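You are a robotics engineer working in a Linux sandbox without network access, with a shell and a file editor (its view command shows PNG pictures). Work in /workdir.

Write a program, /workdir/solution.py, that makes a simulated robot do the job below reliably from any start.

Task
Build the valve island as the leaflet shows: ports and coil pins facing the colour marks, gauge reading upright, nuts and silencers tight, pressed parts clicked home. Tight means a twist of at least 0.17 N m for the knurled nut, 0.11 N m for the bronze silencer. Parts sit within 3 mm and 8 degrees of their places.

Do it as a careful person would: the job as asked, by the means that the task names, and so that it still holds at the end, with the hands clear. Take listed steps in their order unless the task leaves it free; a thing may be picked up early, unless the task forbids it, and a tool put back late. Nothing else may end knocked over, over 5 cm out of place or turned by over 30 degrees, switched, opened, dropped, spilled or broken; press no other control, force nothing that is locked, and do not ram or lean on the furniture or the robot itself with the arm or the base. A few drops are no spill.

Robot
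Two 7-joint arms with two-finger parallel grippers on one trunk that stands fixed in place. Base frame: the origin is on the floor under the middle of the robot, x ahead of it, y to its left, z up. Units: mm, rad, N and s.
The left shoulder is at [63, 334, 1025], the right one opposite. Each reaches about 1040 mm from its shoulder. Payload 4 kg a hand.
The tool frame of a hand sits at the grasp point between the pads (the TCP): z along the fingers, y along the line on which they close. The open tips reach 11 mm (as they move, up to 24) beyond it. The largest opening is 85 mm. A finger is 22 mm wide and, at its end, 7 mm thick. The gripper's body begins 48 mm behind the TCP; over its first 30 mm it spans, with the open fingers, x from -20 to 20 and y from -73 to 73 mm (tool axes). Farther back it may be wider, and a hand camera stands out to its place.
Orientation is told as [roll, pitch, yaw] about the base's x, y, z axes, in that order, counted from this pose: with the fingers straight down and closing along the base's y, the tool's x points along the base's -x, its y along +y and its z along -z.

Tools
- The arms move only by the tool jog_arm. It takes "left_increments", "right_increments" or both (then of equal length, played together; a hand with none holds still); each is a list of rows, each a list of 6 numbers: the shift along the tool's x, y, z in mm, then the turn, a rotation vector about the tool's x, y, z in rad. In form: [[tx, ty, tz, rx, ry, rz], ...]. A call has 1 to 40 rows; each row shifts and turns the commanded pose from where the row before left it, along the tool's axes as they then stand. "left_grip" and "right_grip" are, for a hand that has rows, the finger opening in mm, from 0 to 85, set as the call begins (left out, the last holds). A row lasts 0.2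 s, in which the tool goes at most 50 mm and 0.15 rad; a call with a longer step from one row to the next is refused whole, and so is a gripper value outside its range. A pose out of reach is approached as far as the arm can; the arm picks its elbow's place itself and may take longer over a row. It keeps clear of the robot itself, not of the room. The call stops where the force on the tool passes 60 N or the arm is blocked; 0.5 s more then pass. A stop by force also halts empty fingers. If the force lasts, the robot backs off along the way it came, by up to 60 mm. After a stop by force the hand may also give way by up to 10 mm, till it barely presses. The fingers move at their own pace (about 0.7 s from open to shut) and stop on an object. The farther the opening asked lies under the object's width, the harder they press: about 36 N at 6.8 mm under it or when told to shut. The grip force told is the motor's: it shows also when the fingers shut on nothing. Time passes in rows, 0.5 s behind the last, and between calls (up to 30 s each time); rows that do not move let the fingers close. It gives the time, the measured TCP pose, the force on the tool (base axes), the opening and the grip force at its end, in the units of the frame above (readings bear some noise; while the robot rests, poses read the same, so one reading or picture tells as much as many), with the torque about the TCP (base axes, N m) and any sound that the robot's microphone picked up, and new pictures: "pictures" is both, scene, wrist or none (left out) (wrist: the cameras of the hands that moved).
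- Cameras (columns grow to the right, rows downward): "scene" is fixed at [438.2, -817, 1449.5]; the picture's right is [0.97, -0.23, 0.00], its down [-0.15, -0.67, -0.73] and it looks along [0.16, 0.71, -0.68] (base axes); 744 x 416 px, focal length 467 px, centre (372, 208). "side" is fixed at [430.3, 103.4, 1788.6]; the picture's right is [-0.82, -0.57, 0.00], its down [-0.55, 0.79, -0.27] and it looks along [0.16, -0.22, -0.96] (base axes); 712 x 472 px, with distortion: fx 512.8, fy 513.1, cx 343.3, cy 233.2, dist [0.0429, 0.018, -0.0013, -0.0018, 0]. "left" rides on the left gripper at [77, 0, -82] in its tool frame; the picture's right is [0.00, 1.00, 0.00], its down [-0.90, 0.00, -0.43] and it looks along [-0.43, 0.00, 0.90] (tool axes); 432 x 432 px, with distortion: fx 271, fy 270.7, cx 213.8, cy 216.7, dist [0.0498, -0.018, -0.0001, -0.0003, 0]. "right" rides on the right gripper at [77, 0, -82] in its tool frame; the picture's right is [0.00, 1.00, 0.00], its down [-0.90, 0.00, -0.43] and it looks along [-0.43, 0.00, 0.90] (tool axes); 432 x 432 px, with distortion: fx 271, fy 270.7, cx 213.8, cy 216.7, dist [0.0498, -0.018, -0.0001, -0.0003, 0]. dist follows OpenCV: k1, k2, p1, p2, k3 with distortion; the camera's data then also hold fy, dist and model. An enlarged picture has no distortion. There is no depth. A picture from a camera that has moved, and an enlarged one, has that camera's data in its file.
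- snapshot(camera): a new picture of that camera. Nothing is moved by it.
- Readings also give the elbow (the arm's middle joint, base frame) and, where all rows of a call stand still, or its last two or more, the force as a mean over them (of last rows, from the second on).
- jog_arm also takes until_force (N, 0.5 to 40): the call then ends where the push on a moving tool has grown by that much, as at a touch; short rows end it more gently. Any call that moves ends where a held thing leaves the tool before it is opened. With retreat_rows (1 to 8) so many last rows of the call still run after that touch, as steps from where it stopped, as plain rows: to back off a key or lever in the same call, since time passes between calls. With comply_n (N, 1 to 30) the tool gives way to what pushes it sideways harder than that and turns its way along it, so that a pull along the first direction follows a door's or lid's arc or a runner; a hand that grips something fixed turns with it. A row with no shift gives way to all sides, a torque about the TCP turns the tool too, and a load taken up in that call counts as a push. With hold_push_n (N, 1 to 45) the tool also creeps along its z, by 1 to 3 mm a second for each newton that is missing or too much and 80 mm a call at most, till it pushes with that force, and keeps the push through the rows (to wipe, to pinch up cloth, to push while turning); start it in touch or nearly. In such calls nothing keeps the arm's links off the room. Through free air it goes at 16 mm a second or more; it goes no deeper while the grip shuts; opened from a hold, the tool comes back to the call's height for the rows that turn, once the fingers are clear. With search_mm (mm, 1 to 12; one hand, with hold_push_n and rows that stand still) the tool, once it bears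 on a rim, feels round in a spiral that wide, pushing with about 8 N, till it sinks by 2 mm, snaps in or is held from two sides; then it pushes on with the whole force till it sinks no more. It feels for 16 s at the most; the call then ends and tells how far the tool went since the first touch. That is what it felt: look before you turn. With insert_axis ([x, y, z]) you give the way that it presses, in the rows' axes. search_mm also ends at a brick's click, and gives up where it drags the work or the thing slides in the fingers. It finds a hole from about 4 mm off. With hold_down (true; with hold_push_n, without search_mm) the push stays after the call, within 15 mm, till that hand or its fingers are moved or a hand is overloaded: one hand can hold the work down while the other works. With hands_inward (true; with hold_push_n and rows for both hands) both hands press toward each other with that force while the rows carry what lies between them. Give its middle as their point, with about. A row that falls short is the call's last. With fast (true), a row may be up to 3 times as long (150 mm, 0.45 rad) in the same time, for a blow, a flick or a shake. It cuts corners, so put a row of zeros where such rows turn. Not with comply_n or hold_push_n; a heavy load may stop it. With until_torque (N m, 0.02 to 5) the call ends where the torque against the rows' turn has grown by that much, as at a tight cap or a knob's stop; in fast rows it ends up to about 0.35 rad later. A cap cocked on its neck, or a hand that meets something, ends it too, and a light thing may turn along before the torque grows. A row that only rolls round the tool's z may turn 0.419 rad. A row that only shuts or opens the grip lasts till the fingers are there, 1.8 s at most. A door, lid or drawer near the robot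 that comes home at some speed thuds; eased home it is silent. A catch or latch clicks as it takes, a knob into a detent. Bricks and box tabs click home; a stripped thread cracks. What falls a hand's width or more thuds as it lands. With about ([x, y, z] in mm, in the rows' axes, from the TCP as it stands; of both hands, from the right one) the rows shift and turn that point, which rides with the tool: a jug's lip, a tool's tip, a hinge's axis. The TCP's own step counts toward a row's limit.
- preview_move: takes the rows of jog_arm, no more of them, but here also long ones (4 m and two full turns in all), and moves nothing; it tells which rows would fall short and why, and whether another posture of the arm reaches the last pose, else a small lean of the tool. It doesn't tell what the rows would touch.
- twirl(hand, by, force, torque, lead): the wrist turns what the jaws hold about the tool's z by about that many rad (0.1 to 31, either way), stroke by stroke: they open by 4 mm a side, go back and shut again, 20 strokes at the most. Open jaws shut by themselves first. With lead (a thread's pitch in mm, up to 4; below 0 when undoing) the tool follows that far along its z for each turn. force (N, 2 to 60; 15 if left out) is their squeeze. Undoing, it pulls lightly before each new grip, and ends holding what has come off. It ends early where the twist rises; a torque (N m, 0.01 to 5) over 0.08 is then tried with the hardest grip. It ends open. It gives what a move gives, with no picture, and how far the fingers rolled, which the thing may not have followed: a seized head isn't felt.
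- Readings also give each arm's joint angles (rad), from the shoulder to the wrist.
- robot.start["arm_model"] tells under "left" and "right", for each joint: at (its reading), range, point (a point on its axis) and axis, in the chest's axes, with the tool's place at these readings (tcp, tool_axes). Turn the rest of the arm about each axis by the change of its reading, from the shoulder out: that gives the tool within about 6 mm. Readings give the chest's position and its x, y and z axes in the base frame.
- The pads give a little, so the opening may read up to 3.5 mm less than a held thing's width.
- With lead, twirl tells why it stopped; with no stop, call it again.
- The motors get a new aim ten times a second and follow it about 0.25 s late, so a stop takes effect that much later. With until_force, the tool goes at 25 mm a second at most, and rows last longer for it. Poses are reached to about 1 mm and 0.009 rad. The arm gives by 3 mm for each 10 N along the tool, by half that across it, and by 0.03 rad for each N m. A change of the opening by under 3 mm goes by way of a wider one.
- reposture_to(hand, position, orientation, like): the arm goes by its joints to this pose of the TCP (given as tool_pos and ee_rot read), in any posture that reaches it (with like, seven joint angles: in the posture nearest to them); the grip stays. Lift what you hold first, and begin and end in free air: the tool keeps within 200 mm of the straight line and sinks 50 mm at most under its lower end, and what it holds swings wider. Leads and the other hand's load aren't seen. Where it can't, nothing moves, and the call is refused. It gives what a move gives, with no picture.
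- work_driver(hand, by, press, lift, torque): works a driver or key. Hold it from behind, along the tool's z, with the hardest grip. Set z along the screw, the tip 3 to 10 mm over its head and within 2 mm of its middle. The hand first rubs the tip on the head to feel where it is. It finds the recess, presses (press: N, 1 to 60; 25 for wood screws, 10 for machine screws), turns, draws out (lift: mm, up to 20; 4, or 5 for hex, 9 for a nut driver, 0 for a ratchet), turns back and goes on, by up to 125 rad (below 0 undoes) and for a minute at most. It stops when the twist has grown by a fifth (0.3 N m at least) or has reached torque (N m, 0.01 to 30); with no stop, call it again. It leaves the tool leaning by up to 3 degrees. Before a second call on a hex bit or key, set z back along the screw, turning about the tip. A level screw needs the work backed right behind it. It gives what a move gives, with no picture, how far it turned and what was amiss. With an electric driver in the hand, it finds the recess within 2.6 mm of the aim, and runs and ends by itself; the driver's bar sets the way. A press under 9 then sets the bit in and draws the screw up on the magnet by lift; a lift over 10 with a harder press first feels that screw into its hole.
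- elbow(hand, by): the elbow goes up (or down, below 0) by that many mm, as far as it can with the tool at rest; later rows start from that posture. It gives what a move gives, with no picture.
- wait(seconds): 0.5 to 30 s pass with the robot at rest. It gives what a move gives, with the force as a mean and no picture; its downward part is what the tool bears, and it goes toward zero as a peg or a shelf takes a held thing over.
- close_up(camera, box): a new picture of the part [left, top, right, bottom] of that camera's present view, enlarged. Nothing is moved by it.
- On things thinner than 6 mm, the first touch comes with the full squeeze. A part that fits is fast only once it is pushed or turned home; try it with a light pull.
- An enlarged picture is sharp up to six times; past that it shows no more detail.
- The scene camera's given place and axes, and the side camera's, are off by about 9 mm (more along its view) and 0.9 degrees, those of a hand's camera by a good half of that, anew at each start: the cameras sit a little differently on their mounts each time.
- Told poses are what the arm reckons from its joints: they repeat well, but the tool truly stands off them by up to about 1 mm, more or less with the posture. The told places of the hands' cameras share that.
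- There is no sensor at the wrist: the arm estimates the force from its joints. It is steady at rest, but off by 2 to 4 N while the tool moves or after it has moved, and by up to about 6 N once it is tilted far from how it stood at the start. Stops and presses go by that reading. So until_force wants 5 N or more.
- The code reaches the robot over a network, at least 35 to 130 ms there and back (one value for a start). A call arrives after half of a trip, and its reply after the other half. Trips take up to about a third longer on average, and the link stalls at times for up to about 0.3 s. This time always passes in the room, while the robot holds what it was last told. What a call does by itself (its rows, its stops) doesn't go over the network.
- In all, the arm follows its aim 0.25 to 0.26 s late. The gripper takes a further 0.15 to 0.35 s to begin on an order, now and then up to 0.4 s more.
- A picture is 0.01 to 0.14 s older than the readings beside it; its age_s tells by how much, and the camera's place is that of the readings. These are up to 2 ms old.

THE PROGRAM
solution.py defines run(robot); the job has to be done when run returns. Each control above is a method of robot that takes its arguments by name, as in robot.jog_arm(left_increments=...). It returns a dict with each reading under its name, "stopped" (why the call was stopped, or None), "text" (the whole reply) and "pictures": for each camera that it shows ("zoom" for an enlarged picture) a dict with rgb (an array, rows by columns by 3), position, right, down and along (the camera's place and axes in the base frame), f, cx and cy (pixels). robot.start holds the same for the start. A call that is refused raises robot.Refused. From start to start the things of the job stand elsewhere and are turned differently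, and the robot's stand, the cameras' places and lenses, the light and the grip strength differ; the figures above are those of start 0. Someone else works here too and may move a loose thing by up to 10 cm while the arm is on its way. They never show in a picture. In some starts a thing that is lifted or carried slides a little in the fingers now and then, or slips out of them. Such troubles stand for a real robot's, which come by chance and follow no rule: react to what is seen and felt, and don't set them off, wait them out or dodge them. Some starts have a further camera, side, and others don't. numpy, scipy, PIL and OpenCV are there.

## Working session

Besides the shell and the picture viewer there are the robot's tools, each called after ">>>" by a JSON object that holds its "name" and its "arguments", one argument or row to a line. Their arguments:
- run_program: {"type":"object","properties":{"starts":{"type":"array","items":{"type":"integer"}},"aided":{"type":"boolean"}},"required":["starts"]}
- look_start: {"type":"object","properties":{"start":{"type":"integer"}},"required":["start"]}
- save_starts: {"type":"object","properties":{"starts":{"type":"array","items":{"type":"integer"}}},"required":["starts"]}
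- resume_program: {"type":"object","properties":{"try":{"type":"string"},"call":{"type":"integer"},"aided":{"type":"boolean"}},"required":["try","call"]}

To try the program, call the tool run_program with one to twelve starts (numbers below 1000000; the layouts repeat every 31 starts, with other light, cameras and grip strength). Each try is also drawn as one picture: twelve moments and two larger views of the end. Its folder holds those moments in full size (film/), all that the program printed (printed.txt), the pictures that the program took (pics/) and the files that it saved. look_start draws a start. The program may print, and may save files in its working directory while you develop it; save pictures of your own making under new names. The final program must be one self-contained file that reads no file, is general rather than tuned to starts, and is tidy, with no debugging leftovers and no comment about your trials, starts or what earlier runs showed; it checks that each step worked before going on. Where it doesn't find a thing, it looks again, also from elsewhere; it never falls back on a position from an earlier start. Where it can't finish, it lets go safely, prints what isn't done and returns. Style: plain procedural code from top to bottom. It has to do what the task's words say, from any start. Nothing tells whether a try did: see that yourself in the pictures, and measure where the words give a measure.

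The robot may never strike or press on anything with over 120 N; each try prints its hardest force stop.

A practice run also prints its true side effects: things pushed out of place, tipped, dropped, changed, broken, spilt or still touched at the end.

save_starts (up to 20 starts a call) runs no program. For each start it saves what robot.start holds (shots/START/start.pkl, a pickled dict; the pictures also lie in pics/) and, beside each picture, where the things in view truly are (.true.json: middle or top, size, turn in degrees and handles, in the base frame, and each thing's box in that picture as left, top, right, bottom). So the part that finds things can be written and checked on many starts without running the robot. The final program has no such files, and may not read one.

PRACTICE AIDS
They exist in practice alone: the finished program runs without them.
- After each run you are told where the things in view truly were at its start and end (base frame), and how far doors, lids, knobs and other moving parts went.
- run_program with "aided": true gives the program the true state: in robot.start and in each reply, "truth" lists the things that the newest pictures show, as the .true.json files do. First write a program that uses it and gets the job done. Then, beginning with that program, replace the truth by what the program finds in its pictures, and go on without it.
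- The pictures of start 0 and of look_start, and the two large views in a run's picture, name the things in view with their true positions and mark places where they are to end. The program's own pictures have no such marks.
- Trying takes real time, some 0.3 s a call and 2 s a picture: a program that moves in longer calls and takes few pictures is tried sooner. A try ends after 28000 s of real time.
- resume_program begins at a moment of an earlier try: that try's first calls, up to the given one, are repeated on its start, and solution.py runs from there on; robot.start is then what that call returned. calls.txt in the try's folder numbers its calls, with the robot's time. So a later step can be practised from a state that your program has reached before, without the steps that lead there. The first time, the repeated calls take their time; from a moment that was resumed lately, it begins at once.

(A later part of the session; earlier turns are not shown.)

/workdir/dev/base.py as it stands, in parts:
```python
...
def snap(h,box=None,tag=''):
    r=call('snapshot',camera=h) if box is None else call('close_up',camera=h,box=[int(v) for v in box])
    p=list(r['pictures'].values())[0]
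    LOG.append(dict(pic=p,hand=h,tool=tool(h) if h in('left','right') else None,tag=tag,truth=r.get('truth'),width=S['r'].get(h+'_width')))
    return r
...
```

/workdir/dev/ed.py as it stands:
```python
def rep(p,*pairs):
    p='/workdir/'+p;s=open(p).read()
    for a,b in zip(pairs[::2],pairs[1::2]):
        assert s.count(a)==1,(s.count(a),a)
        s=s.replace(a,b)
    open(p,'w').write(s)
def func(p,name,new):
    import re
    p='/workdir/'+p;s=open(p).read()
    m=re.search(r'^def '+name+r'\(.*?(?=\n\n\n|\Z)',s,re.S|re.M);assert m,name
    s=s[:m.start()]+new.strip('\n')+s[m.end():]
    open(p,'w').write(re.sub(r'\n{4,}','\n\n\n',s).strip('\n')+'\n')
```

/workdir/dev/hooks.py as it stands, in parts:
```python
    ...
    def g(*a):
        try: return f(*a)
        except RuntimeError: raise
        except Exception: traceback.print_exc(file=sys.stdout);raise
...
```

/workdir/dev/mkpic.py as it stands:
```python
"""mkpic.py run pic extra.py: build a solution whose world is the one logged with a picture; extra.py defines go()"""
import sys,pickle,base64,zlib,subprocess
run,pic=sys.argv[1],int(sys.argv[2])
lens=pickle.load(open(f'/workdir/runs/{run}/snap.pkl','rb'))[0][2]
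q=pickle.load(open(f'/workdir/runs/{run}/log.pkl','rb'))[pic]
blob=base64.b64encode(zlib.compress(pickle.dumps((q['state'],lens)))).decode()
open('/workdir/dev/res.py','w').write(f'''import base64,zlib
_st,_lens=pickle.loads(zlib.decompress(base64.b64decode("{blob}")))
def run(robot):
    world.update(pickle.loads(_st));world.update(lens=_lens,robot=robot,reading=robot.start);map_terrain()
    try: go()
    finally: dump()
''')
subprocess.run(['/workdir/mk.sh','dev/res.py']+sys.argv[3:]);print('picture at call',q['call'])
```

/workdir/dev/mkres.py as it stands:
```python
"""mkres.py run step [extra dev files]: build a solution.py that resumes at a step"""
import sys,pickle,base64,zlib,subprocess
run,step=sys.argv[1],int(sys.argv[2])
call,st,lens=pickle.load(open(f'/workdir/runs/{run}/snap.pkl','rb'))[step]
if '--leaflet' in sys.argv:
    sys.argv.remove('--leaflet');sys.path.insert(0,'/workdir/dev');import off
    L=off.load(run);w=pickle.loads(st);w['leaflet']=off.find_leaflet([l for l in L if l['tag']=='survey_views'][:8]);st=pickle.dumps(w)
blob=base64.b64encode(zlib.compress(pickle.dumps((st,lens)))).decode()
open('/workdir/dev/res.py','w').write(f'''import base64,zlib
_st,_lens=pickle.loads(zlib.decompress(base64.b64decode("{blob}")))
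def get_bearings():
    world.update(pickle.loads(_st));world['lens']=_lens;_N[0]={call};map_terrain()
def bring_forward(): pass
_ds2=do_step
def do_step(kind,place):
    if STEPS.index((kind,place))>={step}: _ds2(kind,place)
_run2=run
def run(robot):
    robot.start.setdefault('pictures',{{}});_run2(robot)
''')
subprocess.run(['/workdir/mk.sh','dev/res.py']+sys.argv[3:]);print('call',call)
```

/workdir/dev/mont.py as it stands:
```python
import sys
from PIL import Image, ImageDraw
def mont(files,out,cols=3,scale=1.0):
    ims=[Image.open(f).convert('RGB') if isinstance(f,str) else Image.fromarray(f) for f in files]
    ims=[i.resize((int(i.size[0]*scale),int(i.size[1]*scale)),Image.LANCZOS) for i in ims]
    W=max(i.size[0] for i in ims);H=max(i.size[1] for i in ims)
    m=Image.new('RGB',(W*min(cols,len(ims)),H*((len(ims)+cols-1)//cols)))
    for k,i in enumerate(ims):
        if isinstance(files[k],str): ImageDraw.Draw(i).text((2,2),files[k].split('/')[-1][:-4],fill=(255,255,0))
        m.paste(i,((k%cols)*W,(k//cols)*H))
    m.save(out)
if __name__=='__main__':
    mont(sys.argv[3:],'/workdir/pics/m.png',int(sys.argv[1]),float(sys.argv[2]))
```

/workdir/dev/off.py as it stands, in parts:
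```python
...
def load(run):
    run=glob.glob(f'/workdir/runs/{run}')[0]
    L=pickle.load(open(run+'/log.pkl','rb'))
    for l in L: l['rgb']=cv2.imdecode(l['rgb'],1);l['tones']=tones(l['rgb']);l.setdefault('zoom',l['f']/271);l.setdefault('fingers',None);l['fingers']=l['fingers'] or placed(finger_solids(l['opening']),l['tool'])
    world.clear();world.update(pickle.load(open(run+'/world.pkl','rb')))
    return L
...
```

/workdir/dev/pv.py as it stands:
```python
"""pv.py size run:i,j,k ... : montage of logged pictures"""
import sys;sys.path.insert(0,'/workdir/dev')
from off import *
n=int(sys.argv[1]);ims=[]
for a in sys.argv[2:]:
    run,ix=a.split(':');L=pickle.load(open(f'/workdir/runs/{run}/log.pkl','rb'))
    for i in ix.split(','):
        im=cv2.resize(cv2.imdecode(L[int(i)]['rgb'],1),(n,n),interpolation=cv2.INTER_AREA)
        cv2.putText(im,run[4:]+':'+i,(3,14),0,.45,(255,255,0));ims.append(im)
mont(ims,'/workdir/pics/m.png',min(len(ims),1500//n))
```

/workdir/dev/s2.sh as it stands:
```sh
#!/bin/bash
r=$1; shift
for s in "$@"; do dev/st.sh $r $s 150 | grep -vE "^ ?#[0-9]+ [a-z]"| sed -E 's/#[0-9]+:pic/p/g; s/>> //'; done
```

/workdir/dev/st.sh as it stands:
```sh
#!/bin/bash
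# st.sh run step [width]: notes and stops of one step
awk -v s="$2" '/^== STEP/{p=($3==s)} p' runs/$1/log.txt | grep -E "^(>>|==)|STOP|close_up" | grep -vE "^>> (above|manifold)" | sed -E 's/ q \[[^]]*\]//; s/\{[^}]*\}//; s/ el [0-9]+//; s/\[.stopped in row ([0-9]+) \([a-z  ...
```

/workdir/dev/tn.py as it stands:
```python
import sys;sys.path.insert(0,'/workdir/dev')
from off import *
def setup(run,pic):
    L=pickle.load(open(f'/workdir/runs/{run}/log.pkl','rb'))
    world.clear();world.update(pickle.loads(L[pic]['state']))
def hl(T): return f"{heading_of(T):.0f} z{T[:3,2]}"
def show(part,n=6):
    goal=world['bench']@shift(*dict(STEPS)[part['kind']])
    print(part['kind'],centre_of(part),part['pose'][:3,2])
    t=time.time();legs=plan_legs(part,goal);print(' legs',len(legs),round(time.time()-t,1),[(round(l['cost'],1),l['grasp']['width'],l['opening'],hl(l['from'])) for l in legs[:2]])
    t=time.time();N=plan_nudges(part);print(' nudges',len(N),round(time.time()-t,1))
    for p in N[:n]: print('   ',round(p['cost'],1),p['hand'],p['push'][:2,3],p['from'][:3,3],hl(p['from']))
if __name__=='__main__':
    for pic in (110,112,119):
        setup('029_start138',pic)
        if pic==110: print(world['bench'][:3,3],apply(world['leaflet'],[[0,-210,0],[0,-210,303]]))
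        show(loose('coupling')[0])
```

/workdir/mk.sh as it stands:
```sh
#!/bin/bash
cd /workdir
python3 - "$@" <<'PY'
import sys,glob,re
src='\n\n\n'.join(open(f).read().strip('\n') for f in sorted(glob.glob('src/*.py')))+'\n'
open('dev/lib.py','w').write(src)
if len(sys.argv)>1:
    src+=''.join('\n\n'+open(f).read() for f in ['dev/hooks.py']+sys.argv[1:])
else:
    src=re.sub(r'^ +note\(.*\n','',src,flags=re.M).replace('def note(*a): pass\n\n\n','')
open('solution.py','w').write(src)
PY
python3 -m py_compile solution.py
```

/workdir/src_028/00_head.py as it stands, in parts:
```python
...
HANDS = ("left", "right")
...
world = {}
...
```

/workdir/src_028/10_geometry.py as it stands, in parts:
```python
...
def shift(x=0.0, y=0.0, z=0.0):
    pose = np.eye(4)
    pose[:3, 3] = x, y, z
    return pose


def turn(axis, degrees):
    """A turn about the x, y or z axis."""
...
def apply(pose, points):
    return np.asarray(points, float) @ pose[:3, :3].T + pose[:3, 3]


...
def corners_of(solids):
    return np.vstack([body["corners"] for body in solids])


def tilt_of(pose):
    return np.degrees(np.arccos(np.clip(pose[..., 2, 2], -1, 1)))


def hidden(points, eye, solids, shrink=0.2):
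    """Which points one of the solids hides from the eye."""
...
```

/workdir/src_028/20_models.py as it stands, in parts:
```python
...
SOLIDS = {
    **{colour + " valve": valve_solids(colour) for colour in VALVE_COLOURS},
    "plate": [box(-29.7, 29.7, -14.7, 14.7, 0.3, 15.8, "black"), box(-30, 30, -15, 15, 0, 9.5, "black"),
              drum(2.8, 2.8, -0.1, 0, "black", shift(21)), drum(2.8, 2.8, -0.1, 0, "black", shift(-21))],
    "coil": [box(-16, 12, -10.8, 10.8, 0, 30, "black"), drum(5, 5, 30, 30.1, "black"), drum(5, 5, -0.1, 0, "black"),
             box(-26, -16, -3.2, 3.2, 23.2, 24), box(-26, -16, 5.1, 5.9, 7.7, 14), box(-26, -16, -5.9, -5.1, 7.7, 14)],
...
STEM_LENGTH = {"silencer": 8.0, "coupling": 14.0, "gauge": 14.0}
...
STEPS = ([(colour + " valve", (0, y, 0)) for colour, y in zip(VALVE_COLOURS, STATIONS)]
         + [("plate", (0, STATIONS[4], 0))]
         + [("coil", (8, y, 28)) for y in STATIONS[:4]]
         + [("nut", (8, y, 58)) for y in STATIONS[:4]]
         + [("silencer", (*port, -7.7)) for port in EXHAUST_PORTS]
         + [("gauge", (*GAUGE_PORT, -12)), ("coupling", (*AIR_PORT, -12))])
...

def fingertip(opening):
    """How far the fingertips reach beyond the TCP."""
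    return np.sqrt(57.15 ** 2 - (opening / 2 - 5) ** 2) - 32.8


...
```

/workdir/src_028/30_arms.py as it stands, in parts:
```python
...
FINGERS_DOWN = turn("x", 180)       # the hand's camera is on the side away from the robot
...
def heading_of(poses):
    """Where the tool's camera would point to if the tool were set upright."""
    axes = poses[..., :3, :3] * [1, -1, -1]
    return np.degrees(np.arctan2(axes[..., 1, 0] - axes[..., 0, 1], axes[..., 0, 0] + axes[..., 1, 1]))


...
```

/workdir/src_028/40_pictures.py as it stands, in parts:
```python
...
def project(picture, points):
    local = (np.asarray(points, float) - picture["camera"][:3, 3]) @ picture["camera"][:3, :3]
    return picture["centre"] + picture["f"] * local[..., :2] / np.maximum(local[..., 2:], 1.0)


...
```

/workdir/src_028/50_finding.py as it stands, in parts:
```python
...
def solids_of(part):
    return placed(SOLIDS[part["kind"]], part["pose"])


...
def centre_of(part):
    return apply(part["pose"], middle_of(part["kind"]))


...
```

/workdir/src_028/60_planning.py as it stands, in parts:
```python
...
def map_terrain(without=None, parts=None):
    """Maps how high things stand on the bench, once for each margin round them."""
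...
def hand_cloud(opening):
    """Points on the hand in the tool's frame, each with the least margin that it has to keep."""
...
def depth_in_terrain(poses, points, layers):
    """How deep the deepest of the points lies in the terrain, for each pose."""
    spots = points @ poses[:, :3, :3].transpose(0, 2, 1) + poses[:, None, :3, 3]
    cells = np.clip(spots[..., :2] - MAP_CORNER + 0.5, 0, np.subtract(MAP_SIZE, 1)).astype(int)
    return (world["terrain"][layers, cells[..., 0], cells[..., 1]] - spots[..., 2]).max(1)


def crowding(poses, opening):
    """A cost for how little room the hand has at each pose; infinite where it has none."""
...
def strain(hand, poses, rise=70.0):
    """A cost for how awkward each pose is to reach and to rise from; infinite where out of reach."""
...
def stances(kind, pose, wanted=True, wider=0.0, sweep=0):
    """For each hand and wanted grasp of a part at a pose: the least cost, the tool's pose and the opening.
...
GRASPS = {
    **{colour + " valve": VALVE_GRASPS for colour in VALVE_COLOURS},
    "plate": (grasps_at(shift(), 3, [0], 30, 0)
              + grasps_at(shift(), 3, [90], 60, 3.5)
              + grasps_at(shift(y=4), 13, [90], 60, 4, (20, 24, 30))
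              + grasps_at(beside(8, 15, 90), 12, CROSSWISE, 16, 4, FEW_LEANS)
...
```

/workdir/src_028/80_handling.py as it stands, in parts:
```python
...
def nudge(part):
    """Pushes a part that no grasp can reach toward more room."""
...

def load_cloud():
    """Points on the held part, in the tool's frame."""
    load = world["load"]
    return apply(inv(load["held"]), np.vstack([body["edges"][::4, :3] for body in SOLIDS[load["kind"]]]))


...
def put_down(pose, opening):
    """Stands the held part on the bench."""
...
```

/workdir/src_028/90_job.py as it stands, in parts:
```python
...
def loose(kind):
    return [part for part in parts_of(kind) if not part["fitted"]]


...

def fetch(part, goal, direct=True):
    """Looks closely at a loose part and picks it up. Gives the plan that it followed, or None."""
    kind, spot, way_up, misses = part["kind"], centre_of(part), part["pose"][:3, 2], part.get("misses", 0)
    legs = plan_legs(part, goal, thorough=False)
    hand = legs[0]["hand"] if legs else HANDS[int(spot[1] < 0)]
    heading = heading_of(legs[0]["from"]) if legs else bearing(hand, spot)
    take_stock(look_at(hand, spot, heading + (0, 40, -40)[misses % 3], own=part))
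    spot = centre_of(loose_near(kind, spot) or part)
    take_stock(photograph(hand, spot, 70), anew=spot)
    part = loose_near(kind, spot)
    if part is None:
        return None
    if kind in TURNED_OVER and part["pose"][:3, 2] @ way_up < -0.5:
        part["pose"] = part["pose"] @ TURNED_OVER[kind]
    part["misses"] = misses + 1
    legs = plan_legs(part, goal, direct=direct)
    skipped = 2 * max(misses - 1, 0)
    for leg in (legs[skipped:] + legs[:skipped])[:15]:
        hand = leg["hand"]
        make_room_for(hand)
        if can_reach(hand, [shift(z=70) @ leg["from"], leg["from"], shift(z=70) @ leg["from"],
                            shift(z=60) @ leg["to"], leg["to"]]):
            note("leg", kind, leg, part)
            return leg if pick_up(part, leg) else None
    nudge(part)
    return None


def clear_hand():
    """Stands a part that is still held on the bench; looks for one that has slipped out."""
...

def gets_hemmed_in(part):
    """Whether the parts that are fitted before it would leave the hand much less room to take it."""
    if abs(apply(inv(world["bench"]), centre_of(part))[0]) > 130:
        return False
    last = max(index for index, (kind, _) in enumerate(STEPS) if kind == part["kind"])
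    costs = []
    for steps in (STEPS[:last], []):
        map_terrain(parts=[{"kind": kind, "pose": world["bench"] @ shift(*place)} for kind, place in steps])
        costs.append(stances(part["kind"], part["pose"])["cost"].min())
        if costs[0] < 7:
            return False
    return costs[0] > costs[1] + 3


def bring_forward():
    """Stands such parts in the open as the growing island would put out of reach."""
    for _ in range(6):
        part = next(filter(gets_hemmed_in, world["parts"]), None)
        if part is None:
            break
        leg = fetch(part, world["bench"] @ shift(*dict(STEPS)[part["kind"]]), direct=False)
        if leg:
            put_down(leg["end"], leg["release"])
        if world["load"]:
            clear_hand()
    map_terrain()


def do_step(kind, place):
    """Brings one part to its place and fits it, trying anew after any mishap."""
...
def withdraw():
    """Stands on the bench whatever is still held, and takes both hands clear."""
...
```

```bash
cd /workdir && cat dev/ed.py && cat > /tmp/e.py <<'E'
import sys;sys.path.insert(0,'/workdir/dev')
from ed import *
func('src/60_planning.py','plan_nudges','''def pushers(height):
    """Poses of the shut hand about to push along x at the origin, on a part of that height; and their costs."""
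    tools, costs = [], []
    for lean in (0, 15, 30, 42, 54):
        for toward in range(0, 360 if lean else 1, 15):
            for square in range(0, 360, 45):
                tool = turn("z", toward) @ turn("y", lean) @ turn("z", square - toward) @ FINGERS_DOWN
                points = apply(tool, hand_cloud(0)[0])
                floor = points[:, 2].min() - 4
                low = points[points[:, 2] < floor + height]
                front = low[low[:, 0] > low[:, 0].max() - 2]
                tools.append(shift(-front[:, 0].max(), -front[:, 1].mean(), -floor) @ tool)
                costs.append(lean / 30 + (front[:, 2].min() - floor) / 10 - np.ptp(front[:, 1]) / 10)
    return np.array(tools), np.array(costs)


def awkwardness(part, push):
    """How hard a part will be to grip after a push that may also turn it."""
    middle = apply(push, centre_of(part))
    poses = [shift(*middle) @ turn("z", angle) @ shift(*-middle) @ push @ part["pose"] for angle in (-30, 0, 30)]
    return np.mean([min(stances(part["kind"], pose)["cost"].min(), 20) for pose in poses]) + middle[0] / 25


def plan_nudges(part):
    """Ways to push a part that can't be gripped to where it can, with shut fingers; the best first."""
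    corners, middle = corners_of(solids_of(part)), centre_of(part)
    tools, costs = pushers(corners[:, 2].max() - part["level"])
    map_terrain()
    nudges = []
    for heading in range(0, 360, 15):
        frame = shift(*middle[:2], part["level"]) @ turn("z", heading + heading_of(world["bench"] @ FINGERS_DOWN))
        x, y, _ = apply(inv(frame), corners).T
        for aside in (0, -7, 7, -14, 14):
            starts = frame @ shift(x[abs(y - aside) < 16].min(initial=0) - 5, aside) @ tools
            # A long part that is pushed at its end swings aside.
            efforts = np.array([strain(hand, starts, 40) for hand in HANDS]) + costs + 2 * np.ptp(x) / np.ptp(y)
            fits = np.isfinite(efforts).any(0)
            efforts[:, fits] += crowding(starts[fits], 0) + abs(aside) / 5
            best = np.argsort(efforts.min(0))[:40]
            nudges.append((heading, frame[:3, 0], starts[best], efforts[:, best]))
    map_terrain(part)
    plans = []
    for heading in range(0, 360, 15):
        ways = [nudge for nudge in nudges if nudge[0] == heading]
        way, starts, efforts = ways[0][1], np.vstack([n[2] for n in ways]), np.hstack([n[3] for n in ways])
        for length in range(20, 161, 20):
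            push = shift(*length * way)
            blocked = depth_in_terrain((shift(z=7) @ push)[None], 0.7 * corners + 0.3 * middle, 0) > 0
            ends = push @ starts
            room = crowding(ends, 0)
            efforts = np.where(np.isfinite([room + strain(hand, ends, 40) for hand in HANDS]), efforts, np.inf)
            if blocked or not np.isfinite(efforts).any():
                break
            h, index = np.unravel_index(efforts.argmin(), efforts.shape)
            plans.append({"cost": efforts.min() + awkwardness(part, push) + length / 30, "hand": HANDS[h],
                          "from": starts[index], "to": shift(*5 * way) @ ends[index], "push": push, "e": efforts.min()})
    return sorted(plans, key=lambda plan: plan["cost"])
''')
E
python3 /tmp/e.py && ./mk.sh dev/none.py && sed -i "s/round(p\['cost'\],1),p\['hand'\]/round(p['cost'],1),round(p.get('e',0),1),p['hand']/; s/n=6/n=10/" dev/tn.py && python3 dev/tn.py
```

```text
def rep(p,*pairs):
    p='/workdir/'+p;s=open(p).read()
    for a,b in zip(pairs[::2],pairs[1::2]):
        assert s.count(a)==1,(s.count(a),a)
        s=s.replace(a,b)
    open(p,'w').write(s)
def func(p,name,new):
    import re
    p='/workdir/'+p;s=open(p).read()
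    m=re.search(r'^def '+name+r'\(.*?(?=\n\n\n|\Z)',s,re.S|re.M);assert m,name
    s=s[:m.start()]+new.strip('\n')+s[m.end():]
    open(p,'w').write(re.sub(r'\n{4,}','\n\n\n',s).strip('\n')+'\n')
[718.6  -75.58 775.79] [[ 824.39 -354.34  739.79]
 [ 902.76 -351.27 1032.47]]
coupling [ 881.73 -381.33  751.5 ] [-1.   -0.07 -0.  ]
 legs 3 8.4 [(np.float64(29.8), 23, np.float64(44.5), '34 z[ 0.63  0.43 -0.64]'), (np.float64(29.8), 23, np.float64(44.5), '34 z[ 0.63  0.43 -0.64]')]
 nudges 19 2.9
    55.3 5.0 right [19.32 -5.16] [ 837.41 -381.36  769.84] -15 z[ 0.47  0.47 -0.74]
    55.7 5.0 right [20.    0.01] [ 837.67 -385.08  768.56] 90 z[ 0.65  0.17 -0.74]
    56.3 6.1 right [17.33 -9.99] [ 834.59 -384.52  768.56] -30 z[ 0.47  0.47 -0.74]
    57.4 4.7 right [19.31  5.19] [ 839.38 -396.56  768.56] -75 z[ 0.58  0.33 -0.74]
    57.4 1.5 right [-0.01 20.  ] [ 869.45 -413.99  768.56] 90 z[ 0.65  0.17 -0.74]
    57.8 6.1 right [ 34.66 -19.97] [ 834.59 -384.52  768.56] -30 z[ 0.47  0.47 -0.74]
    58.3 11.7 right [ 28.3  -28.26] [ 835.32 -372.07  770.75] 0 z[ 0.58  0.33 -0.74]
    58.4 2.2 right [ 5.16 19.32] [ 860.77 -415.37  769.84] 75 z[ 0.65  0.17 -0.74]
    58.9 3.4 right [-10.01  17.31] [ 890.28 -419.88  768.65] -15 z[ 0.7   0.41 -0.59]
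    59.0 15.7 right [-57.97  15.49] [ 916.05 -405.47  770.59] -105 z[ 0.58  0.33 -0.74]
coupling [ 842.82 -365.03  751.5 ] [-0.87  0.5  -0.  ]
 legs 0 1.8 []
 nudges 22 3.9
    46.8 9.9 right [-38.64  10.32] [ 888.65 -392.23  770.59] -105 z[ 0.58  0.33 -0.74]
    51.2 16.5 right [-40.    -0.03] [ 893.05 -384.34  770.31] -135 z[ 0.58  0.33 -0.74]
    51.5 9.9 right [-77.29  20.65] [ 888.65 -392.23  770.59] -105 z[ 0.58  0.33 -0.74]
    52.4 6.5 right [ 42.46 -42.4 ] [ 800.82 -354.8   769.85] -45 z[ 0.43  0.25 -0.87]
    52.4 6.5 right [ 28.3  -28.26] [ 800.82 -354.8   769.85] -45 z[ 0.43  0.25 -0.87]
    52.6 16.5 right [-60.    -0.04] [ 893.05 -384.34  770.31] -135 z[ 0.58  0.33 -0.74]
    52.8 9.9 right [-57.97  15.49] [ 888.65 -392.23  770.59] -105 z[ 0.58  0.33 -0.74]
    53.0 16.5 right [-80.    -0.06] [ 893.05 -384.34  770.31] -135 z[ 0.58  0.33 -0.74]
    53.1 6.5 right [ 56.61 -56.53] [ 800.82 -354.8   769.85] -45 z[ 0.43  0.25 -0.87]
    53.4 16.5 right [-100.     -0.07] [ 893.05 -384.34  770.31] -135 z[ 0.58  0.33 -0.74]
coupling [ 841.6  -358.72  751.5 ] [-0.21  0.98  0.  ]
 legs 0 1.9 []
 nudges 11 3.5
    54.9 7.7 right [ 42.46 -42.4 ] [ 793.17 -346.35  769.84] -45 z[ 0.65  0.17 -0.74]
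    55.7 7.7 right [ 56.61 -56.53] [ 793.17 -346.35  769.84] -45 z[ 0.65  0.17 -0.74]
    56.8 4.8 right [ 51.98 -29.96] [ 800.56 -360.97  769.85] -30 z[ 0.35  0.35 -0.87]
    58.9 7.7 right [ 28.3  -28.26] [ 793.17 -346.35  769.84] -45 z[ 0.65  0.17 -0.74]
    59.8 4.8 right [17.33 -9.99] [ 800.56 -360.97  769.85] -30 z[ 0.35  0.35 -0.87]
    61.2 4.8 right [ 34.66 -19.97] [ 800.56 -360.97  769.85] -30 z[ 0.35  0.35 -0.87]
    61.4 7.7 right [ 70.76 -70.66] [ 793.17 -346.35  769.84] -45 z[ 0.65  0.17 -0.74]
    61.4 6.5 right [ 14.15 -14.13] [ 793.17 -346.35  769.84] 135 z[ 0.65  0.17 -0.74]
    64.2 5.1 right [ 69.31 -39.95] [ 797.6  -363.72  768.56] -30 z[ 0.47  0.47 -0.74]
    66.2 5.8 right [ 86.64 -49.94] [ 794.79 -361.14  769.84] -30 z[ 0.58  0.33 -0.74]
```

```bash
cd /workdir && cat > /tmp/m.py <<'E'
import sys;sys.path.insert(0,'/workdir/dev')
from tn import *
setup('029_start138',110)
part=loose('coupling')[0];map_terrain(part);m=centre_of(part)
print('angles -90..75 step 15; digit=cost/2')
for x in range(920,770,-20):
    row=[]
    for y in range(-360,-481,-20):
        s=''
        for a in range(-90,90,15):
            P=shift(x,y,m[2])@turn('z',a-4)@shift(*-m)@part['pose']
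            c=stances('coupling',P)['cost'];w=np.array([g['width'] for g in GRASPS['coupling']])
            b=c[:,w<30].min();e=c[:,w>30].min()
            s+=str(min(int(b/2),9)) if np.isfinite(b) else 'e' if np.isfinite(e) else '.'
        row.append(s)
    print(x,' '.join(row))
E
python3 /tmp/m.py
```

```text
angles -90..75 step 15; digit=cost/2
920 ............ ........12.. .......302.. e.....2002.. e....2000... e...20000... e..110000...
900 ............ ........21.. .ee....201.. eee...1001.. eee..10002.. eee2100002.e ee2100000.ee
880 ............ ........102. .eee..2000.. eeee.20000.. eee.410001.. ee21000001.e ee10000001ee
860 ............ .......2101. .eee.310001. eeee.000001. eeee0000002e ee10000000ee e300000001ee
840 ............ ......22100. eeee1000001. eee30000001. eee00000001e e0100000001e e0000000001e
820 ..eee.110002 ..ee11100001 eeee00000012 ee310000001e ee200000002e e1000000002e e1000000002e
800 ..e000110000 e3eee1100000 eee..1001..e ee...102...e ee...102...e ee...102...e ee...102...e
780 001122220000 01eee.....00 ..e......... ............ ............ ............ ............
```

```bash
cd /workdir && cat > /tmp/o.py <<'E'
import sys;sys.path.insert(0,'/workdir/dev')
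from off import *
L=load('029_start138')
ims=[]
for i in (110,115,117):
    p=L[i];world.update(pickle.loads(L[i+1]['state']))
    im=p['rgb'].copy();im=cv2.resize(im,(500,500));s=500/p['rgb'].shape[0]
    for a,b in (([0,-210,0],[0,-210,60]),([0,-210,0],[0,-150,0]),([3,-210,0],[3,-210,60])):
        q=(project(p,apply(world['leaflet'],[a,b]))*s).astype(int);cv2.line(im,tuple(map(int,q[0])),tuple(map(int,q[1])),(255,0,255),1)
    ims.append(im)
mont(ims,'/workdir/pics/m.png',3)
E
python3 /tmp/o.py
```

```text
(no output)
```

View /workdir/pics/m.png

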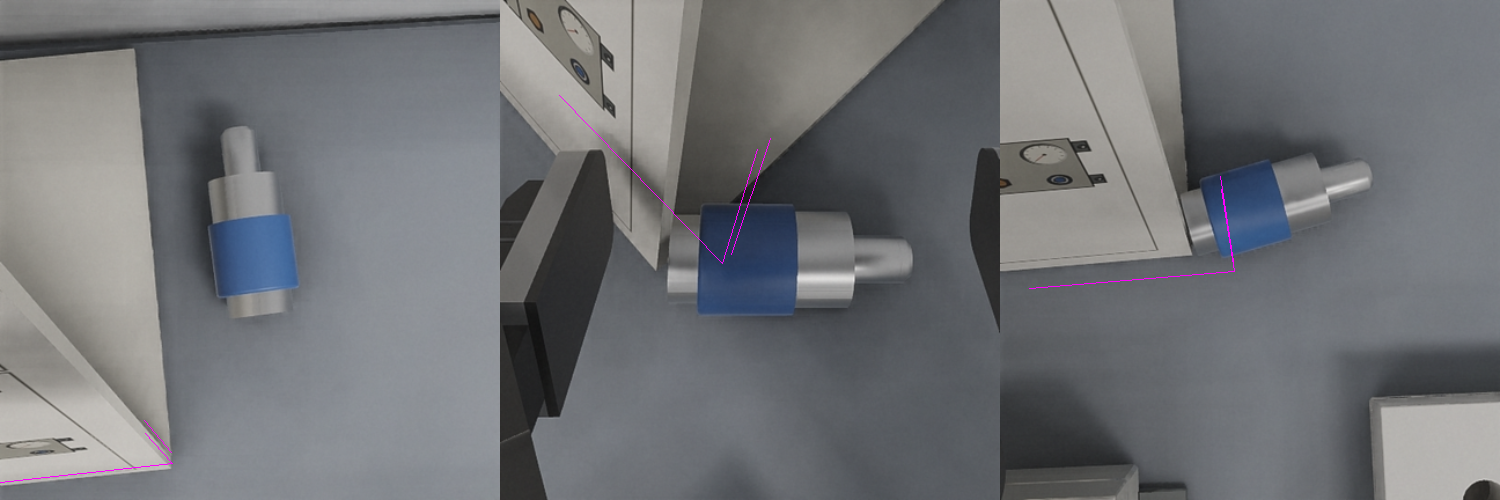

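```bash
cd /workdir && cat > /tmp/e.py <<'E'
import sys;sys.path.insert(0,'/workdir/dev')
from ed import *
func('src/60_planning.py','awkwardness','''def push_starts(part, frame, tools, costs):
    """The best poses from which to push a part along a frame's x, with their costs for either hand."""
    x, y, _ = apply(inv(frame) @ part["pose"], cloud_of(part["kind"])).T
    asides = np.array([0, -7, 7, -14, 14])
    starts = np.vstack([frame @ shift(x[abs(y - aside) < 12].min(initial=0) - 5, aside) @ tools for aside in asides])
    swing = 2 * np.ptp(x) / np.ptp(y) + abs(asides[:, None]) / 5        # how much the part tends to swing aside
    costs = np.array([strain(hand, starts, 40) for hand in HANDS]) + np.ravel(costs + swing)
    reached = np.isfinite(costs).any(0)
    costs[:, reached] += crowding(starts[reached], 0)
    best = np.argsort(costs.min(0))[:150]
    return starts[best], costs[:, best]


def awkwardness(part, push):
    """How hard a part will be to grip after a push that may also turn it."""
    middle = apply(push, centre_of(part))
    poses = [shift(*middle) @ turn("z", angle) @ shift(*-middle) @ push @ part["pose"] for angle in range(-40, 41, 20)]
    return np.mean([min(stances(part["kind"], pose)["cost"].min(), 25) for pose in poses]) + middle[0] / 25
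''')
func('src/60_planning.py','plan_nudges','''def plan_nudges(part):
    """Ways to push a part that can't be gripped to where it can, with shut fingers; the best first."""
    points = apply(part["pose"], cloud_of(part["kind"]))
    points = points[points[:, 2] > part["level"] + 7]
    tools, costs = pushers(points[:, 2].max() - part["level"])
    frames = [shift(*centre_of(part)[:2], part["level"]) @ turn("z", heading) for heading in range(0, 360, 15)]
    map_terrain()
    options = [(frame[:3, 0], *push_starts(part, frame, tools, costs)) for frame in frames]
    map_terrain(part)
    points = points[[depth_in_terrain(shift(*point)[None], np.zeros((1, 3)), 1)[0] < 0 for point in points]]
    plans = []
    for way, starts, costs in options:
        for length in range(5, 161, 5):
            push = shift(*length * way)
            if not len(points) or depth_in_terrain(push[None], points, 0)[0] > 0:
                break
            if length % 20:
                continue
            ends = shift(*5 * way) @ push @ starts
            costs = np.where(np.isfinite(crowding(ends, 0) + [strain(hand, ends, 40) for hand in HANDS]), costs, np.inf)
            if not np.isfinite(costs).any():
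                break
            h, index = np.unravel_index(costs.argmin(), costs.shape)
            plans.append({"cost": costs.min() + awkwardness(part, push) + length / 30, "hand": HANDS[h],
                          "from": starts[index], "to": ends[index], "push": push, "e": costs.min()})
    return sorted(plans, key=lambda plan: plan["cost"])
''')
rep('src/20_models.py','''def fingertip(opening):''','''def cloud_of(kind):
    """Points along a part's edges."""
    return np.vstack([body["edges"][::4, :3] for body in SOLIDS[kind]])


def fingertip(opening):''')
func('src/80_handling.py','load_cloud','''def load_cloud():
    """Points on the held part, in the tool's frame."""
    return apply(inv(world["load"]["held"]), cloud_of(world["load"]["kind"]))
''')
E
python3 /tmp/e.py && ./mk.sh dev/none.py && sed -i 's/n=10/n=5/' dev/tn.py && python3 dev/tn.py; cat > /tmp/m.py <<'E'
import sys;sys.path.insert(0,'/workdir/dev')
from tn import *
setup('029_start134',118)
for p in world['parts']:
    if not p['fitted']: print(p['kind'],p['pose'][:3,3],tilt_of(p['pose']),p['score'],p.get('edges'))
s=loose('silencer')[0];c=loose('coupling')[0]
for sh in (0.2,1,2,3,4): print(sh,hidden(apply(s['pose'],cloud_of('silencer')),centre_of(s)+[0,0,1000],solids_of(c),sh).sum())
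E
python3 /tmp/m.py; grep -B3 -A3 "^>> nudge" runs/028_start110/log.txt | cut -c1-150
```

```text
[718.6  -75.58 775.79] [[ 824.39 -354.34  739.79]
 [ 902.76 -351.27 1032.47]]
coupling [ 881.73 -381.33  751.5 ] [-1.   -0.07 -0.  ]
 legs 3 9.1 [(np.float64(29.8), 23, np.float64(44.5), '34 z[ 0.63  0.43 -0.64]'), (np.float64(29.8), 23, np.float64(44.5), '34 z[ 0.63  0.43 -0.64]')]
 nudges 11 2.7
    58.4 5.0 right [19.32 -5.18] [ 837.43 -381.34  769.84] -15 z[ 0.47  0.47 -0.74]
    58.5 6.2 right [ 17.32 -10.  ] [ 836.36 -385.51  768.56] -30 z[ 0.47  0.47 -0.74]
    58.9 5.0 right [20.  0.] [ 837.67 -385.04  768.56] 90 z[ 0.65  0.17 -0.74]
    61.9 4.7 right [19.32  5.18] [ 839.39 -396.52  768.56] -75 z[ 0.58  0.33 -0.74]
    62.1 3.7 right [17.32 10.  ] [ 842.41 -404.03  766.82] -60 z[ 0.58  0.33 -0.74]
coupling [ 842.82 -365.03  751.5 ] [-0.87  0.5  -0.  ]
 legs 0 2.0 []
 nudges 18 4.1
    51.4 16.5 right [-40.   0.] [ 893.   -384.38  770.31] -135 z[ 0.58  0.33 -0.74]
    52.9 16.5 right [-100.    0.] [ 893.   -384.38  770.31] -135 z[ 0.58  0.33 -0.74]
    54.7 7.0 right [ 42.43 -42.43] [ 798.04 -357.44  768.56] -45 z[ 0.58  0.33 -0.74]
    56.9 7.0 right [ 56.57 -56.57] [ 798.04 -357.44  768.56] -45 z[ 0.58  0.33 -0.74]
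    56.9 16.5 right [-80.   0.] [ 893.   -384.38  770.31] -135 z[ 0.58  0.33 -0.74]
coupling [ 841.6  -358.72  751.5 ] [-0.21  0.98  0.  ]
 legs 0 1.9 []
 nudges 12 3.4
    58.6 14.2 right [-20.   0.] [ 871.66 -376.72  769.29] -135 z[ 0.47  0.47 -0.74]
    63.5 3.4 right [20.  0.] [ 803.69 -371.12  771.49] -0 z[ 0.43  0.25 -0.87]
    64.1 5.8 right [ 51.96 -30.  ] [ 796.12 -361.87  769.84] -30 z[ 0.58  0.33 -0.74]
    64.9 4.8 right [ 17.32 -10.  ] [ 801.89 -361.71  769.85] -30 z[ 0.35  0.35 -0.87]
    64.9 4.8 right [19.32 -5.18] [ 801.94 -369.37  771.37] -15 z[ 0.43  0.25 -0.87]
coupling [ 568.97 -230.67  740.  ] 6.086394178140144e-05 0.5319530196442733 0.831376685696697
gauge [ 838.95 -504.06  740.  ] 3.512943979462473e-05 0.5979166445908867 0.6693660969625918
silencer [ 560.45 -257.61  750.6 ] 89.99999763778582 0.4811987489971026 0.5284381904945358
0.2 5
1 1
2 0
3 0
4 0
  #229 fetch/look_at close_up pic65
  #230 fetch close_up pic66
  #231 nudge/can_reach/in_reach preview_move ['every row is in reach']
>> nudge 6.02 [17.34  9.96] [ 0.25 -0.43 -0.87]
  #232 nudge/travel/move {'left': 10, 'left_grip': 0.0} t 405.4 [635.7, 187.4, 820.9] -60/30 F [2.0, 0.8, -3.1] M -0.13 w 0.0 25.6 q [-0.6  1.2 -1.2  
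  #233 fetch/nudge/feel_way {'left': 17, 'until_force': 10} t 409.5 [657.4, 198.7, 770.9] -60/30 F [1.2, -0.1, -2.3] M 0.03 w 0.0 25.3 q [-0.6  1.3 -1
  #234 fetch/nudge/move {'left': 6} t 411.3 [654.5, 197.3, 821.1] -60/30 F [2.1, 2.3, -1.1] M -0.18 w 0.0 25.3 q [-0.6  1.2 -1.3  1.6  1.1  0.8  0.3] 
```

```bash
cd /workdir && cat > /tmp/e.py <<'E'
import sys;sys.path.insert(0,'/workdir/dev')
from ed import *
rep('src/60_planning.py',', "e": costs.min()}','}',
'''    points = points[[depth_in_terrain(shift(*point)[None], np.zeros((1, 3)), 1)[0] < 0 for point in points]]
''','''    points = points[depth_in_terrain(np.array([shift(*point) for point in points]), np.zeros((1, 3)), 1) < 0]
''',
'''            costs = np.where(np.isfinite(crowding(ends, 0) + [strain(hand, ends, 40) for hand in HANDS]), costs, np.inf)
''','''            costs[np.isinf(crowding(ends, 0) + [strain(hand, ends, 40) for hand in HANDS])] = np.inf
''')
rep('src/90_job.py','''def fetch(part, goal, direct=True):''','''def in_danger_from(part):
    """A top-heavy part that stands so close to this one that it would topple when this one is lifted."""
    points, above = apply(part["pose"], cloud_of(part["kind"])), centre_of(part) + [0, 0, 1000]
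    return next((other for kind in STEM_LENGTH for other in loose(kind) if other is not part
                 and tilt_of(other["pose"]) < 70 and hidden(points, above, solids_of(other), -2).any()), None)


def fetch(part, goal, direct=True):''',
'''    part["misses"] = misses + 1
''','''    part["misses"] = misses + 1
    if direct and misses < 3 and in_danger_from(part):
        stand_in_open(in_danger_from(part))
        return None
''',
'''def gets_hemmed_in(part):''','''def stand_in_open(part):
    """Takes a loose part to a free place on the bench."""
    leg = fetch(part, world["bench"] @ shift(*dict(STEPS)[part["kind"]]), direct=False)
    if leg:
        put_down(leg["end"], leg["release"])
    if world["load"]:
        clear_hand()


def gets_hemmed_in(part):''',
'''            break
        leg = fetch(part, world["bench"] @ shift(*dict(STEPS)[part["kind"]]), direct=False)
        if leg:
            put_down(leg["end"], leg["release"])
        if world["load"]:
            clear_hand()
    map_terrain()''','''            break
        stand_in_open(part)
    map_terrain()''')
E
python3 /tmp/e.py && ./mk.sh dev/none.py; cat > /tmp/m.py <<'E'
import sys;sys.path.insert(0,'/workdir/dev')
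from tn import *
seen=set()
for r in sorted(glob.glob('/workdir/runs/019_*')+glob.glob('/workdir/runs/02[0189]_*')):
    try: S=pickle.load(open(r+'/snap.pkl','rb'))
    except Exception: continue
    for k in S:
        world.clear();world.update(pickle.loads(S[k][1]))
        o=[(p['kind'],in_danger_from(p)['kind']) for p in loose(STEPS[k][0]) if in_danger_from(p)]
        if o: print(r[-12:],k,o)
    seen.add(int(r.split('start')[1])%31)
print(sorted(seen))
E
python3 /tmp/m.py; python3 dev/mkres.py 029_start134 14
```

```text
029_start126 9 [('nut', 'silencer')]
029_start126 10 [('nut', 'silencer')]
029_start134 14 [('silencer', 'coupling')]
[0, 1, 2, 3, 4, 5, 6, 7, 8, 9, 10, 11, 12, 13, 14, 15, 16, 17, 18, 19, 20, 21, 22, 23, 24, 25]
call 580
```

```bash
cd /workdir && cat > /tmp/m.py <<'E'
import sys;sys.path.insert(0,'/workdir/dev')
from tn import *
S=pickle.load(open('/workdir/runs/029_start126/snap.pkl','rb'))
for k in (0,9,10,11,13):
    world.clear();world.update(pickle.loads(S[k][1]))
    print(k,[(p['kind'],p['pose'][:3,3].round().tolist(),round(tilt_of(p['pose'])),round(p['score'],2)) for p in loose('nut')+loose('silencer')])
E
python3 /tmp/m.py;  grep -E "^>> LEG (nut|sil)" runs/029_start126/log.txt
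```

```text
0 [('nut', [568.0, -126.0, 740.0], 0, 0.5), ('nut', [735.0, -85.0, 740.0], 0, 0.63), ('nut', [452.0, -157.0, 740.0], 0, 0.59), ('nut', [581.0, -434.0, 740.0], 0, 0.57), ('silencer', [545.0, -127.0, 740.0], 0, 0.53), ('silencer', [585.0, -247.0, 740.0], 0, 0.49)]
9 [('nut', [568.0, -125.0, 740.0], 0, 0.57), ('nut', [735.0, -85.0, 740.0], 0, 0.63), ('nut', [452.0, -157.0, 740.0], 0, 0.59), ('nut', [580.0, -434.0, 740.0], 0, 0.59), ('silencer', [544.0, -126.0, 740.0], 0, 0.46), ('silencer', [585.0, -247.0, 740.0], 0, 0.55)]
10 [('nut', [735.0, -85.0, 740.0], 0, 0.63), ('nut', [568.0, -125.0, 740.0], 0, 0.57), ('nut', [452.0, -157.0, 740.0], 0, 0.67), ('silencer', [585.0, -247.0, 740.0], 0, 0.55), ('silencer', [544.0, -126.0, 740.0], 0, 0.46)]
11 [('nut', [735.0, -85.0, 740.0], 0, 0.63), ('nut', [452.0, -157.0, 740.0], 0, 0.67), ('silencer', [585.0, -247.0, 740.0], 0, 0.55), ('silencer', [545.0, -127.0, 740.0], 0, 0.57)]
13 [('silencer', [585.0, -247.0, 740.0], 0, 0.55), ('silencer', [545.0, -127.0, 740.0], 0, 0.57)]
>> LEG nut left c0.2 w24 o38/38 -90/20>-20/20  [ 451.98 -157.1   740.1 ] tilt0 score0.67
>> LEG nut right c1.4 w24 o38/38 30/40>70/40  [ 581.13 -434.32  740.1 ] tilt0 score0.71
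>> LEG nut left c1.6 w24 o38/38 -0/20>-30/20  [ 568.38 -125.81  740.1 ] tilt0 score0.60
>> LEG nut right c0.4 w24 o38/38 70/30>70/30  [ 454.93 -218.89  740.1 ] tilt0 score0.67
>> LEG nut right c12.6 w24 o38/38 -0/24>70/24 STAGE [734.98 -84.46 740.1 ] tilt0 score0.70
>> LEG nut left c0.1 w24 o38/38 -70/20>-20/20  [521.09  -1.07 740.1 ] tilt0 score0.65
>> LEG silencer right c0.1 w20 o34/34 50/20>60/20  [ 585.25 -246.59  740.  ] tilt0 score0.57
>> LEG silencer right c0.0 w20 o34/34 60/10>70/10  [ 544.51 -126.4   740.  ] tilt0 score0.54
```

>>> {"name": "resume_program", "arguments": {
  "try": "029_start134",
  "call": 580
}}

```text
start 134: the program ran to its end; ended at 1353 s after 148 calls; force stops 0; side effects: none; picture: runs/030_start134/film.png
truly, at the start (base frame, mm): solenoid coil middle [512.0, -144.0, 755.0], turned -29.0 degrees; solenoid coil middle [457.0, 229.0, 755.0], turned -121.0 degrees; solenoid coil middle [510.0, 13.0, 755.0], turned -95.0 degrees; solenoid coil middle [560.0, -363.0, 755.0], turned -14.0 degrees; red valve middle [581.0, 230.0, 775.0], turned 96.0 degrees; knurled nut middle [565.0, 151.0, 747.0], turned 136.0 degrees; yellow valve middle [801.0, 329.0, 775.0], turned 120.0 degrees; knurled nut middle [600.0, -168.0, 747.0], turned -67.0 degrees; green valve middle [545.0, -65.0, 775.0], turned 49.0 degrees; knurled nut middle [490.0, -457.0, 747.0], turned -81.0 degrees; blue valve middle [826.0, 167.0, 775.0], turned 119.0 degrees; knurled nut middle [791.0, -367.0, 747.0], turned 25.0 degrees; blanking plate middle [496.0, -211.0, 748.0], turned -64.0 degrees; bronze silencer middle [455.0, -165.0, 762.0], turned -136.0 degrees; bronze silencer middle [499.0, -285.0, 762.0], turned -116.0 degrees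; air coupling middle [568.0, -231.0, 766.0], turned 76.0 degrees
truly, at the end (base frame, mm): solenoid coil middle [669.0, 28.0, 819.0], turned -91.0 degrees; solenoid coil middle [670.0, -79.0, 819.0], turned -91.0 degrees; solenoid coil middle [670.0, 82.0, 819.0], turned -91.0 degrees; solenoid coil middle [669.0, -26.0, 819.0], turned -90.0 degrees; red valve middle [664.0, 82.0, 811.0], turned -90.0 degrees; knurled nut middle [676.0, 82.0, 842.0], turned 165.0 degrees; yellow valve middle [664.0, 28.0, 811.0], turned -90.0 degrees; knurled nut middle [676.0, -80.0, 842.0], turned -25.0 degrees; green valve middle [664.0, -26.0, 811.0], turned -90.0 degrees; knurled nut middle [676.0, 28.0, 842.0], turned -80.0 degrees; blue valve middle [664.0, -80.0, 811.0], turned -90.0 degrees; knurled nut middle [676.0, -26.0, 842.0], turned 57.0 degrees; blanking plate middle [668.0, -134.0, 784.0], turned -90.0 degrees; bronze silencer middle [694.0, -188.0, 790.0], turned 102.0 degrees; bronze silencer middle [642.0, -188.0, 790.0], turned 99.0 degrees; air coupling middle [639.0, -246.0, 790.0], turned 72.0 degrees
The valve island is built.
t 1353 real 1199 cpu 60 ['14silencerx2', '#668 stopped in row 14 (right hand): the held thing lef', '16couplingx3']
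```

```bash
cd /workdir && dev/s2.sh 030_start134 14 16 | grep -E "LEG|confirm|in hand" | cut -c1-130; cat > /tmp/e.py <<'E'
import sys;sys.path.insert(0,'/workdir/dev')
from ed import *
rep('src/90_job.py','''    return next((other for kind in STEM_LENGTH for other in loose(kind) if other is not part
                 and tilt_of(other["pose"]) < 70 and hidden(points, above, solids_of(other), -2).any()), None)
''','''    overlap = 1 if tilt_of(part["pose"]) < 10 else -2
    return next((other for kind in STEM_LENGTH for other in loose(kind) if other is not part
                 and tilt_of(other["pose"]) < 70 and hidden(points, above, solids_of(other), overlap).any()), None)
''')
E
python3 /tmp/e.py; python3 dev/mkres.py 029_start138 16
```

```text
p0 p1 p2 p3 LEG coupling right c6.1 w23 o37/37 50/10>70/10 STAGE [ 568.8 -231.07 740. ] tilt0 score0.54
p4 confirm coupling 0.78 1.0 [-0.26 0.32 0. ]
p5 in hand coupling 0.8 [-0.33 -0.36 -0.1 ] [0.11 0.12 0. ]
p6 p7 LEG silencer right c4.2 w20 o34/34 118/-40>100/50 [ 560.17 -258.09 750.6 ] tilt90 score0.51
p8 confirm silencer 0.75 1.0 [-1.24 2.62 -0. ]
p9 in hand silencer 0.72 [0.16 0.3 0.28] [-0.09 0.42 0.04]
p16 p17 LEG coupling right c0.0 w23 o37/37 70/10>40/10 [520.95 1.02 740. ] tilt0 score0.57
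p18 confirm coupling 0.75 1.0 [-0.14 -0.25 -0. ]
p19 p20 p21 LEG coupling right c16.0 w23 o32/37 139/0>60/0 STAGE [ 568.18 -101.76 751.5 ] tilt90 score0.54
p22 confirm coupling 0.7 1.0 [-0.47 -0.6 -0. ]
p23 in hand coupling 0.62 [-0.27 -0.1 -0.38] [-0.01 -0.17 -0.05]
p24 p25 LEG coupling right c3.8 w23 o37/37 60/40>150/-50 [ 536.68 -188.8 751.5 ] tilt90 score0.51
p26 confirm coupling 0.64 1.0 [-0.11 -0.11 -0. ]
p27 in hand coupling 0.74 [ 0.96 0.51 -0.34] [ 0.03 -0.05 -0.14]
call 541
```

>>> {"name": "resume_program", "arguments": {
  "try": "029_start138",
  "call": 541
}}

```text
start 138: the program ran to its end; ended at 1061 s after 63 calls; force stops 0; side effects: none; picture: runs/031_start138/film.png
truly, at the start (base frame, mm): solenoid coil middle [628.0, 56.0, 755.0], turned 78.0 degrees; solenoid coil middle [532.0, -360.0, 755.0], turned 0.0 degrees; solenoid coil middle [584.0, -296.0, 755.0], turned 180.0 degrees; solenoid coil middle [499.0, 58.0, 755.0], turned -166.0 degrees; red valve middle [603.0, 131.0, 775.0], turned 75.0 degrees; knurled nut middle [544.0, -309.0, 747.0], turned 4.0 degrees; yellow valve middle [596.0, 248.0, 775.0], turned -67.0 degrees; knurled nut middle [556.0, -545.0, 747.0], turned 149.0 degrees; green valve middle [772.0, 324.0, 775.0], turned 131.0 degrees; knurled nut middle [582.0, -48.0, 747.0], turned -95.0 degrees; blue valve middle [807.0, 163.0, 775.0], turned -77.0 degrees; knurled nut middle [554.0, -446.0, 747.0], turned 80.0 degrees; blanking plate middle [638.0, -394.0, 748.0], turned -58.0 degrees; bronze silencer middle [640.0, -203.0, 762.0], turned -24.0 degrees; bronze silencer middle [609.0, -553.0, 762.0], turned -93.0 degrees; air coupling middle [890.0, -380.0, 751.0], turned -85.0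 degrees
truly, at the end (base frame, mm): solenoid coil middle [720.0, -130.0, 819.0], turned -90.0 degrees; solenoid coil middle [719.0, -22.0, 819.0], turned -91.0 degrees; solenoid coil middle [719.0, -76.0, 819.0], turned -91.0 degrees; solenoid coil middle [720.0, 32.0, 819.0], turned -90.0 degrees; red valve middle [714.0, 32.0, 811.0], turned -90.0 degrees; knurled nut middle [726.0, -22.0, 842.0], turned -10.0 degrees; yellow valve middle [714.0, -22.0, 811.0], turned -90.0 degrees; knurled nut middle [726.0, -130.0, 842.0], turned 149.0 degrees; green valve middle [714.0, -76.0, 811.0], turned -90.0 degrees; knurled nut middle [726.0, 32.0, 842.0], turned -69.0 degrees; blue valve middle [714.0, -130.0, 811.0], turned -91.0 degrees; knurled nut middle [726.0, -76.0, 842.0], turned 66.0 degrees; blanking plate middle [718.0, -184.0, 784.0], turned -90.0 degrees; bronze silencer middle [692.0, -238.0, 790.0], turned 6.0 degrees; bronze silencer middle [744.0, -238.0, 790.0], turned -53.0 degrees; air coupling middle [688.0, -296.0, 790.0], turned -92.0 degrees
The valve island is built.
t 1061 real 1049 cpu 39 ['16couplingx2']
```

```bash
cd /workdir && dev/s2.sh 031_start138 16 | cut -c1-150; python3 dev/pv.py 300 031_start138:1,3,5,6,7; cat > dev/x30.py <<'E'
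def go():
    do_step(*STEPS[16]);withdraw()
E
python3 dev/mkpic.py 029_start138 117 dev/x30.py
```

```text
== STEP 16 coupling call 541 t 947.6 real 909 parts 17
p0 p1 nudge 58.4 [19.32 -5.18] [ 0.47 0.47 -0.74]
p2 p3 LEG coupling right c26.1 w23 o44/37 33/60>80/-30 STAGE [ 933.58 -383.37 751.5 ] tilt90 score0.59
p4 confirm coupling 0.74 1.0 [ 0.63 0.15 -0. ]
p5 in hand coupling 0.64 [-2.34 -0.02 0.83] [ 0.34 -0.22 0.01]
p6 p7 LEG coupling right c0.0 w23 o37/37 50/10>30/10 [ 558.79 -216.9 740. ] tilt0 score0.54
p8 confirm coupling 0.77 1.0 [-0.2 -0.1 -0. ]
p9 in hand coupling 0.69 [-0.29 -0.14 -0.22] [ 0.24 0.29 -0. ]
touch [ 0.24 -0.45 5.84 0.01 0. -0. ]
bear True 2.23 16.1
p10 sits coupling 0.95 [ 0.59 -0.2 0.09] [ 0.15 0.09 -0. ]
p11 sits red valve 0.54 [-0.47 0.98 0.59] [-0.82 1.01 1.55]
sits yellow valve 0.45 [-0.32 -1.85 -0.07] [-1.28 0.35 -3.34]
sits coil 0.81 [-0.09 -0.03 0.19] [-0.14 -0.04 -0.14]
sits coil 0.72 [-0.3 0.94 0.33] [ 0.29 -0.15 0.54]
sits nut 0.71 [0.61 0.85 0.12] [ 0.21 -0.16 -0. ]
sits nut 0.69 [0.57 0.63 0.14] [ 0.18 -0.01 0. ]
p12 sits green valve 0.48 [-0.88 2.5 -0.43] [1.04 0.47 3.71]
sits blue valve 0.52 [-0.98 -1.08 0.12] [-0.34 0.71 -3.61]
sits coil 0.82 [-1. -0.61 0.24] [-0.24 -0.05 -0.95]
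sits coil 0.71 [-0.59 0.35 0.45] [-0.09 -0.11 0.59]
sits nut 0.75 [-0.15 0.25 0.12] [ 0.21 -0.17 0. ]
sits nut 0.7 [-0.12 0.04 0.1 ] [ 0.2 -0.07 0. ]
p13 sits plate 0.76 [-0.01 0.08 0.61] [ 1.1 -0. -0.29]
sits silencer 0.63 [ 0.02 -0.01 0.05] [ 0.14 -0.08 -0. ]
sits silencer 0.62 [ 0.12 -0. 0.1 ] [ 0.05 -0.03 0. ]
sits gauge 0.86 [ 0.11 -0.1 0.95] [-0.44 -0.33 1. ]
sits coupling 0.78 [-0.05 -0.44 -0.07] [-0.16 0.58 -0. ]
picture at call 580
```

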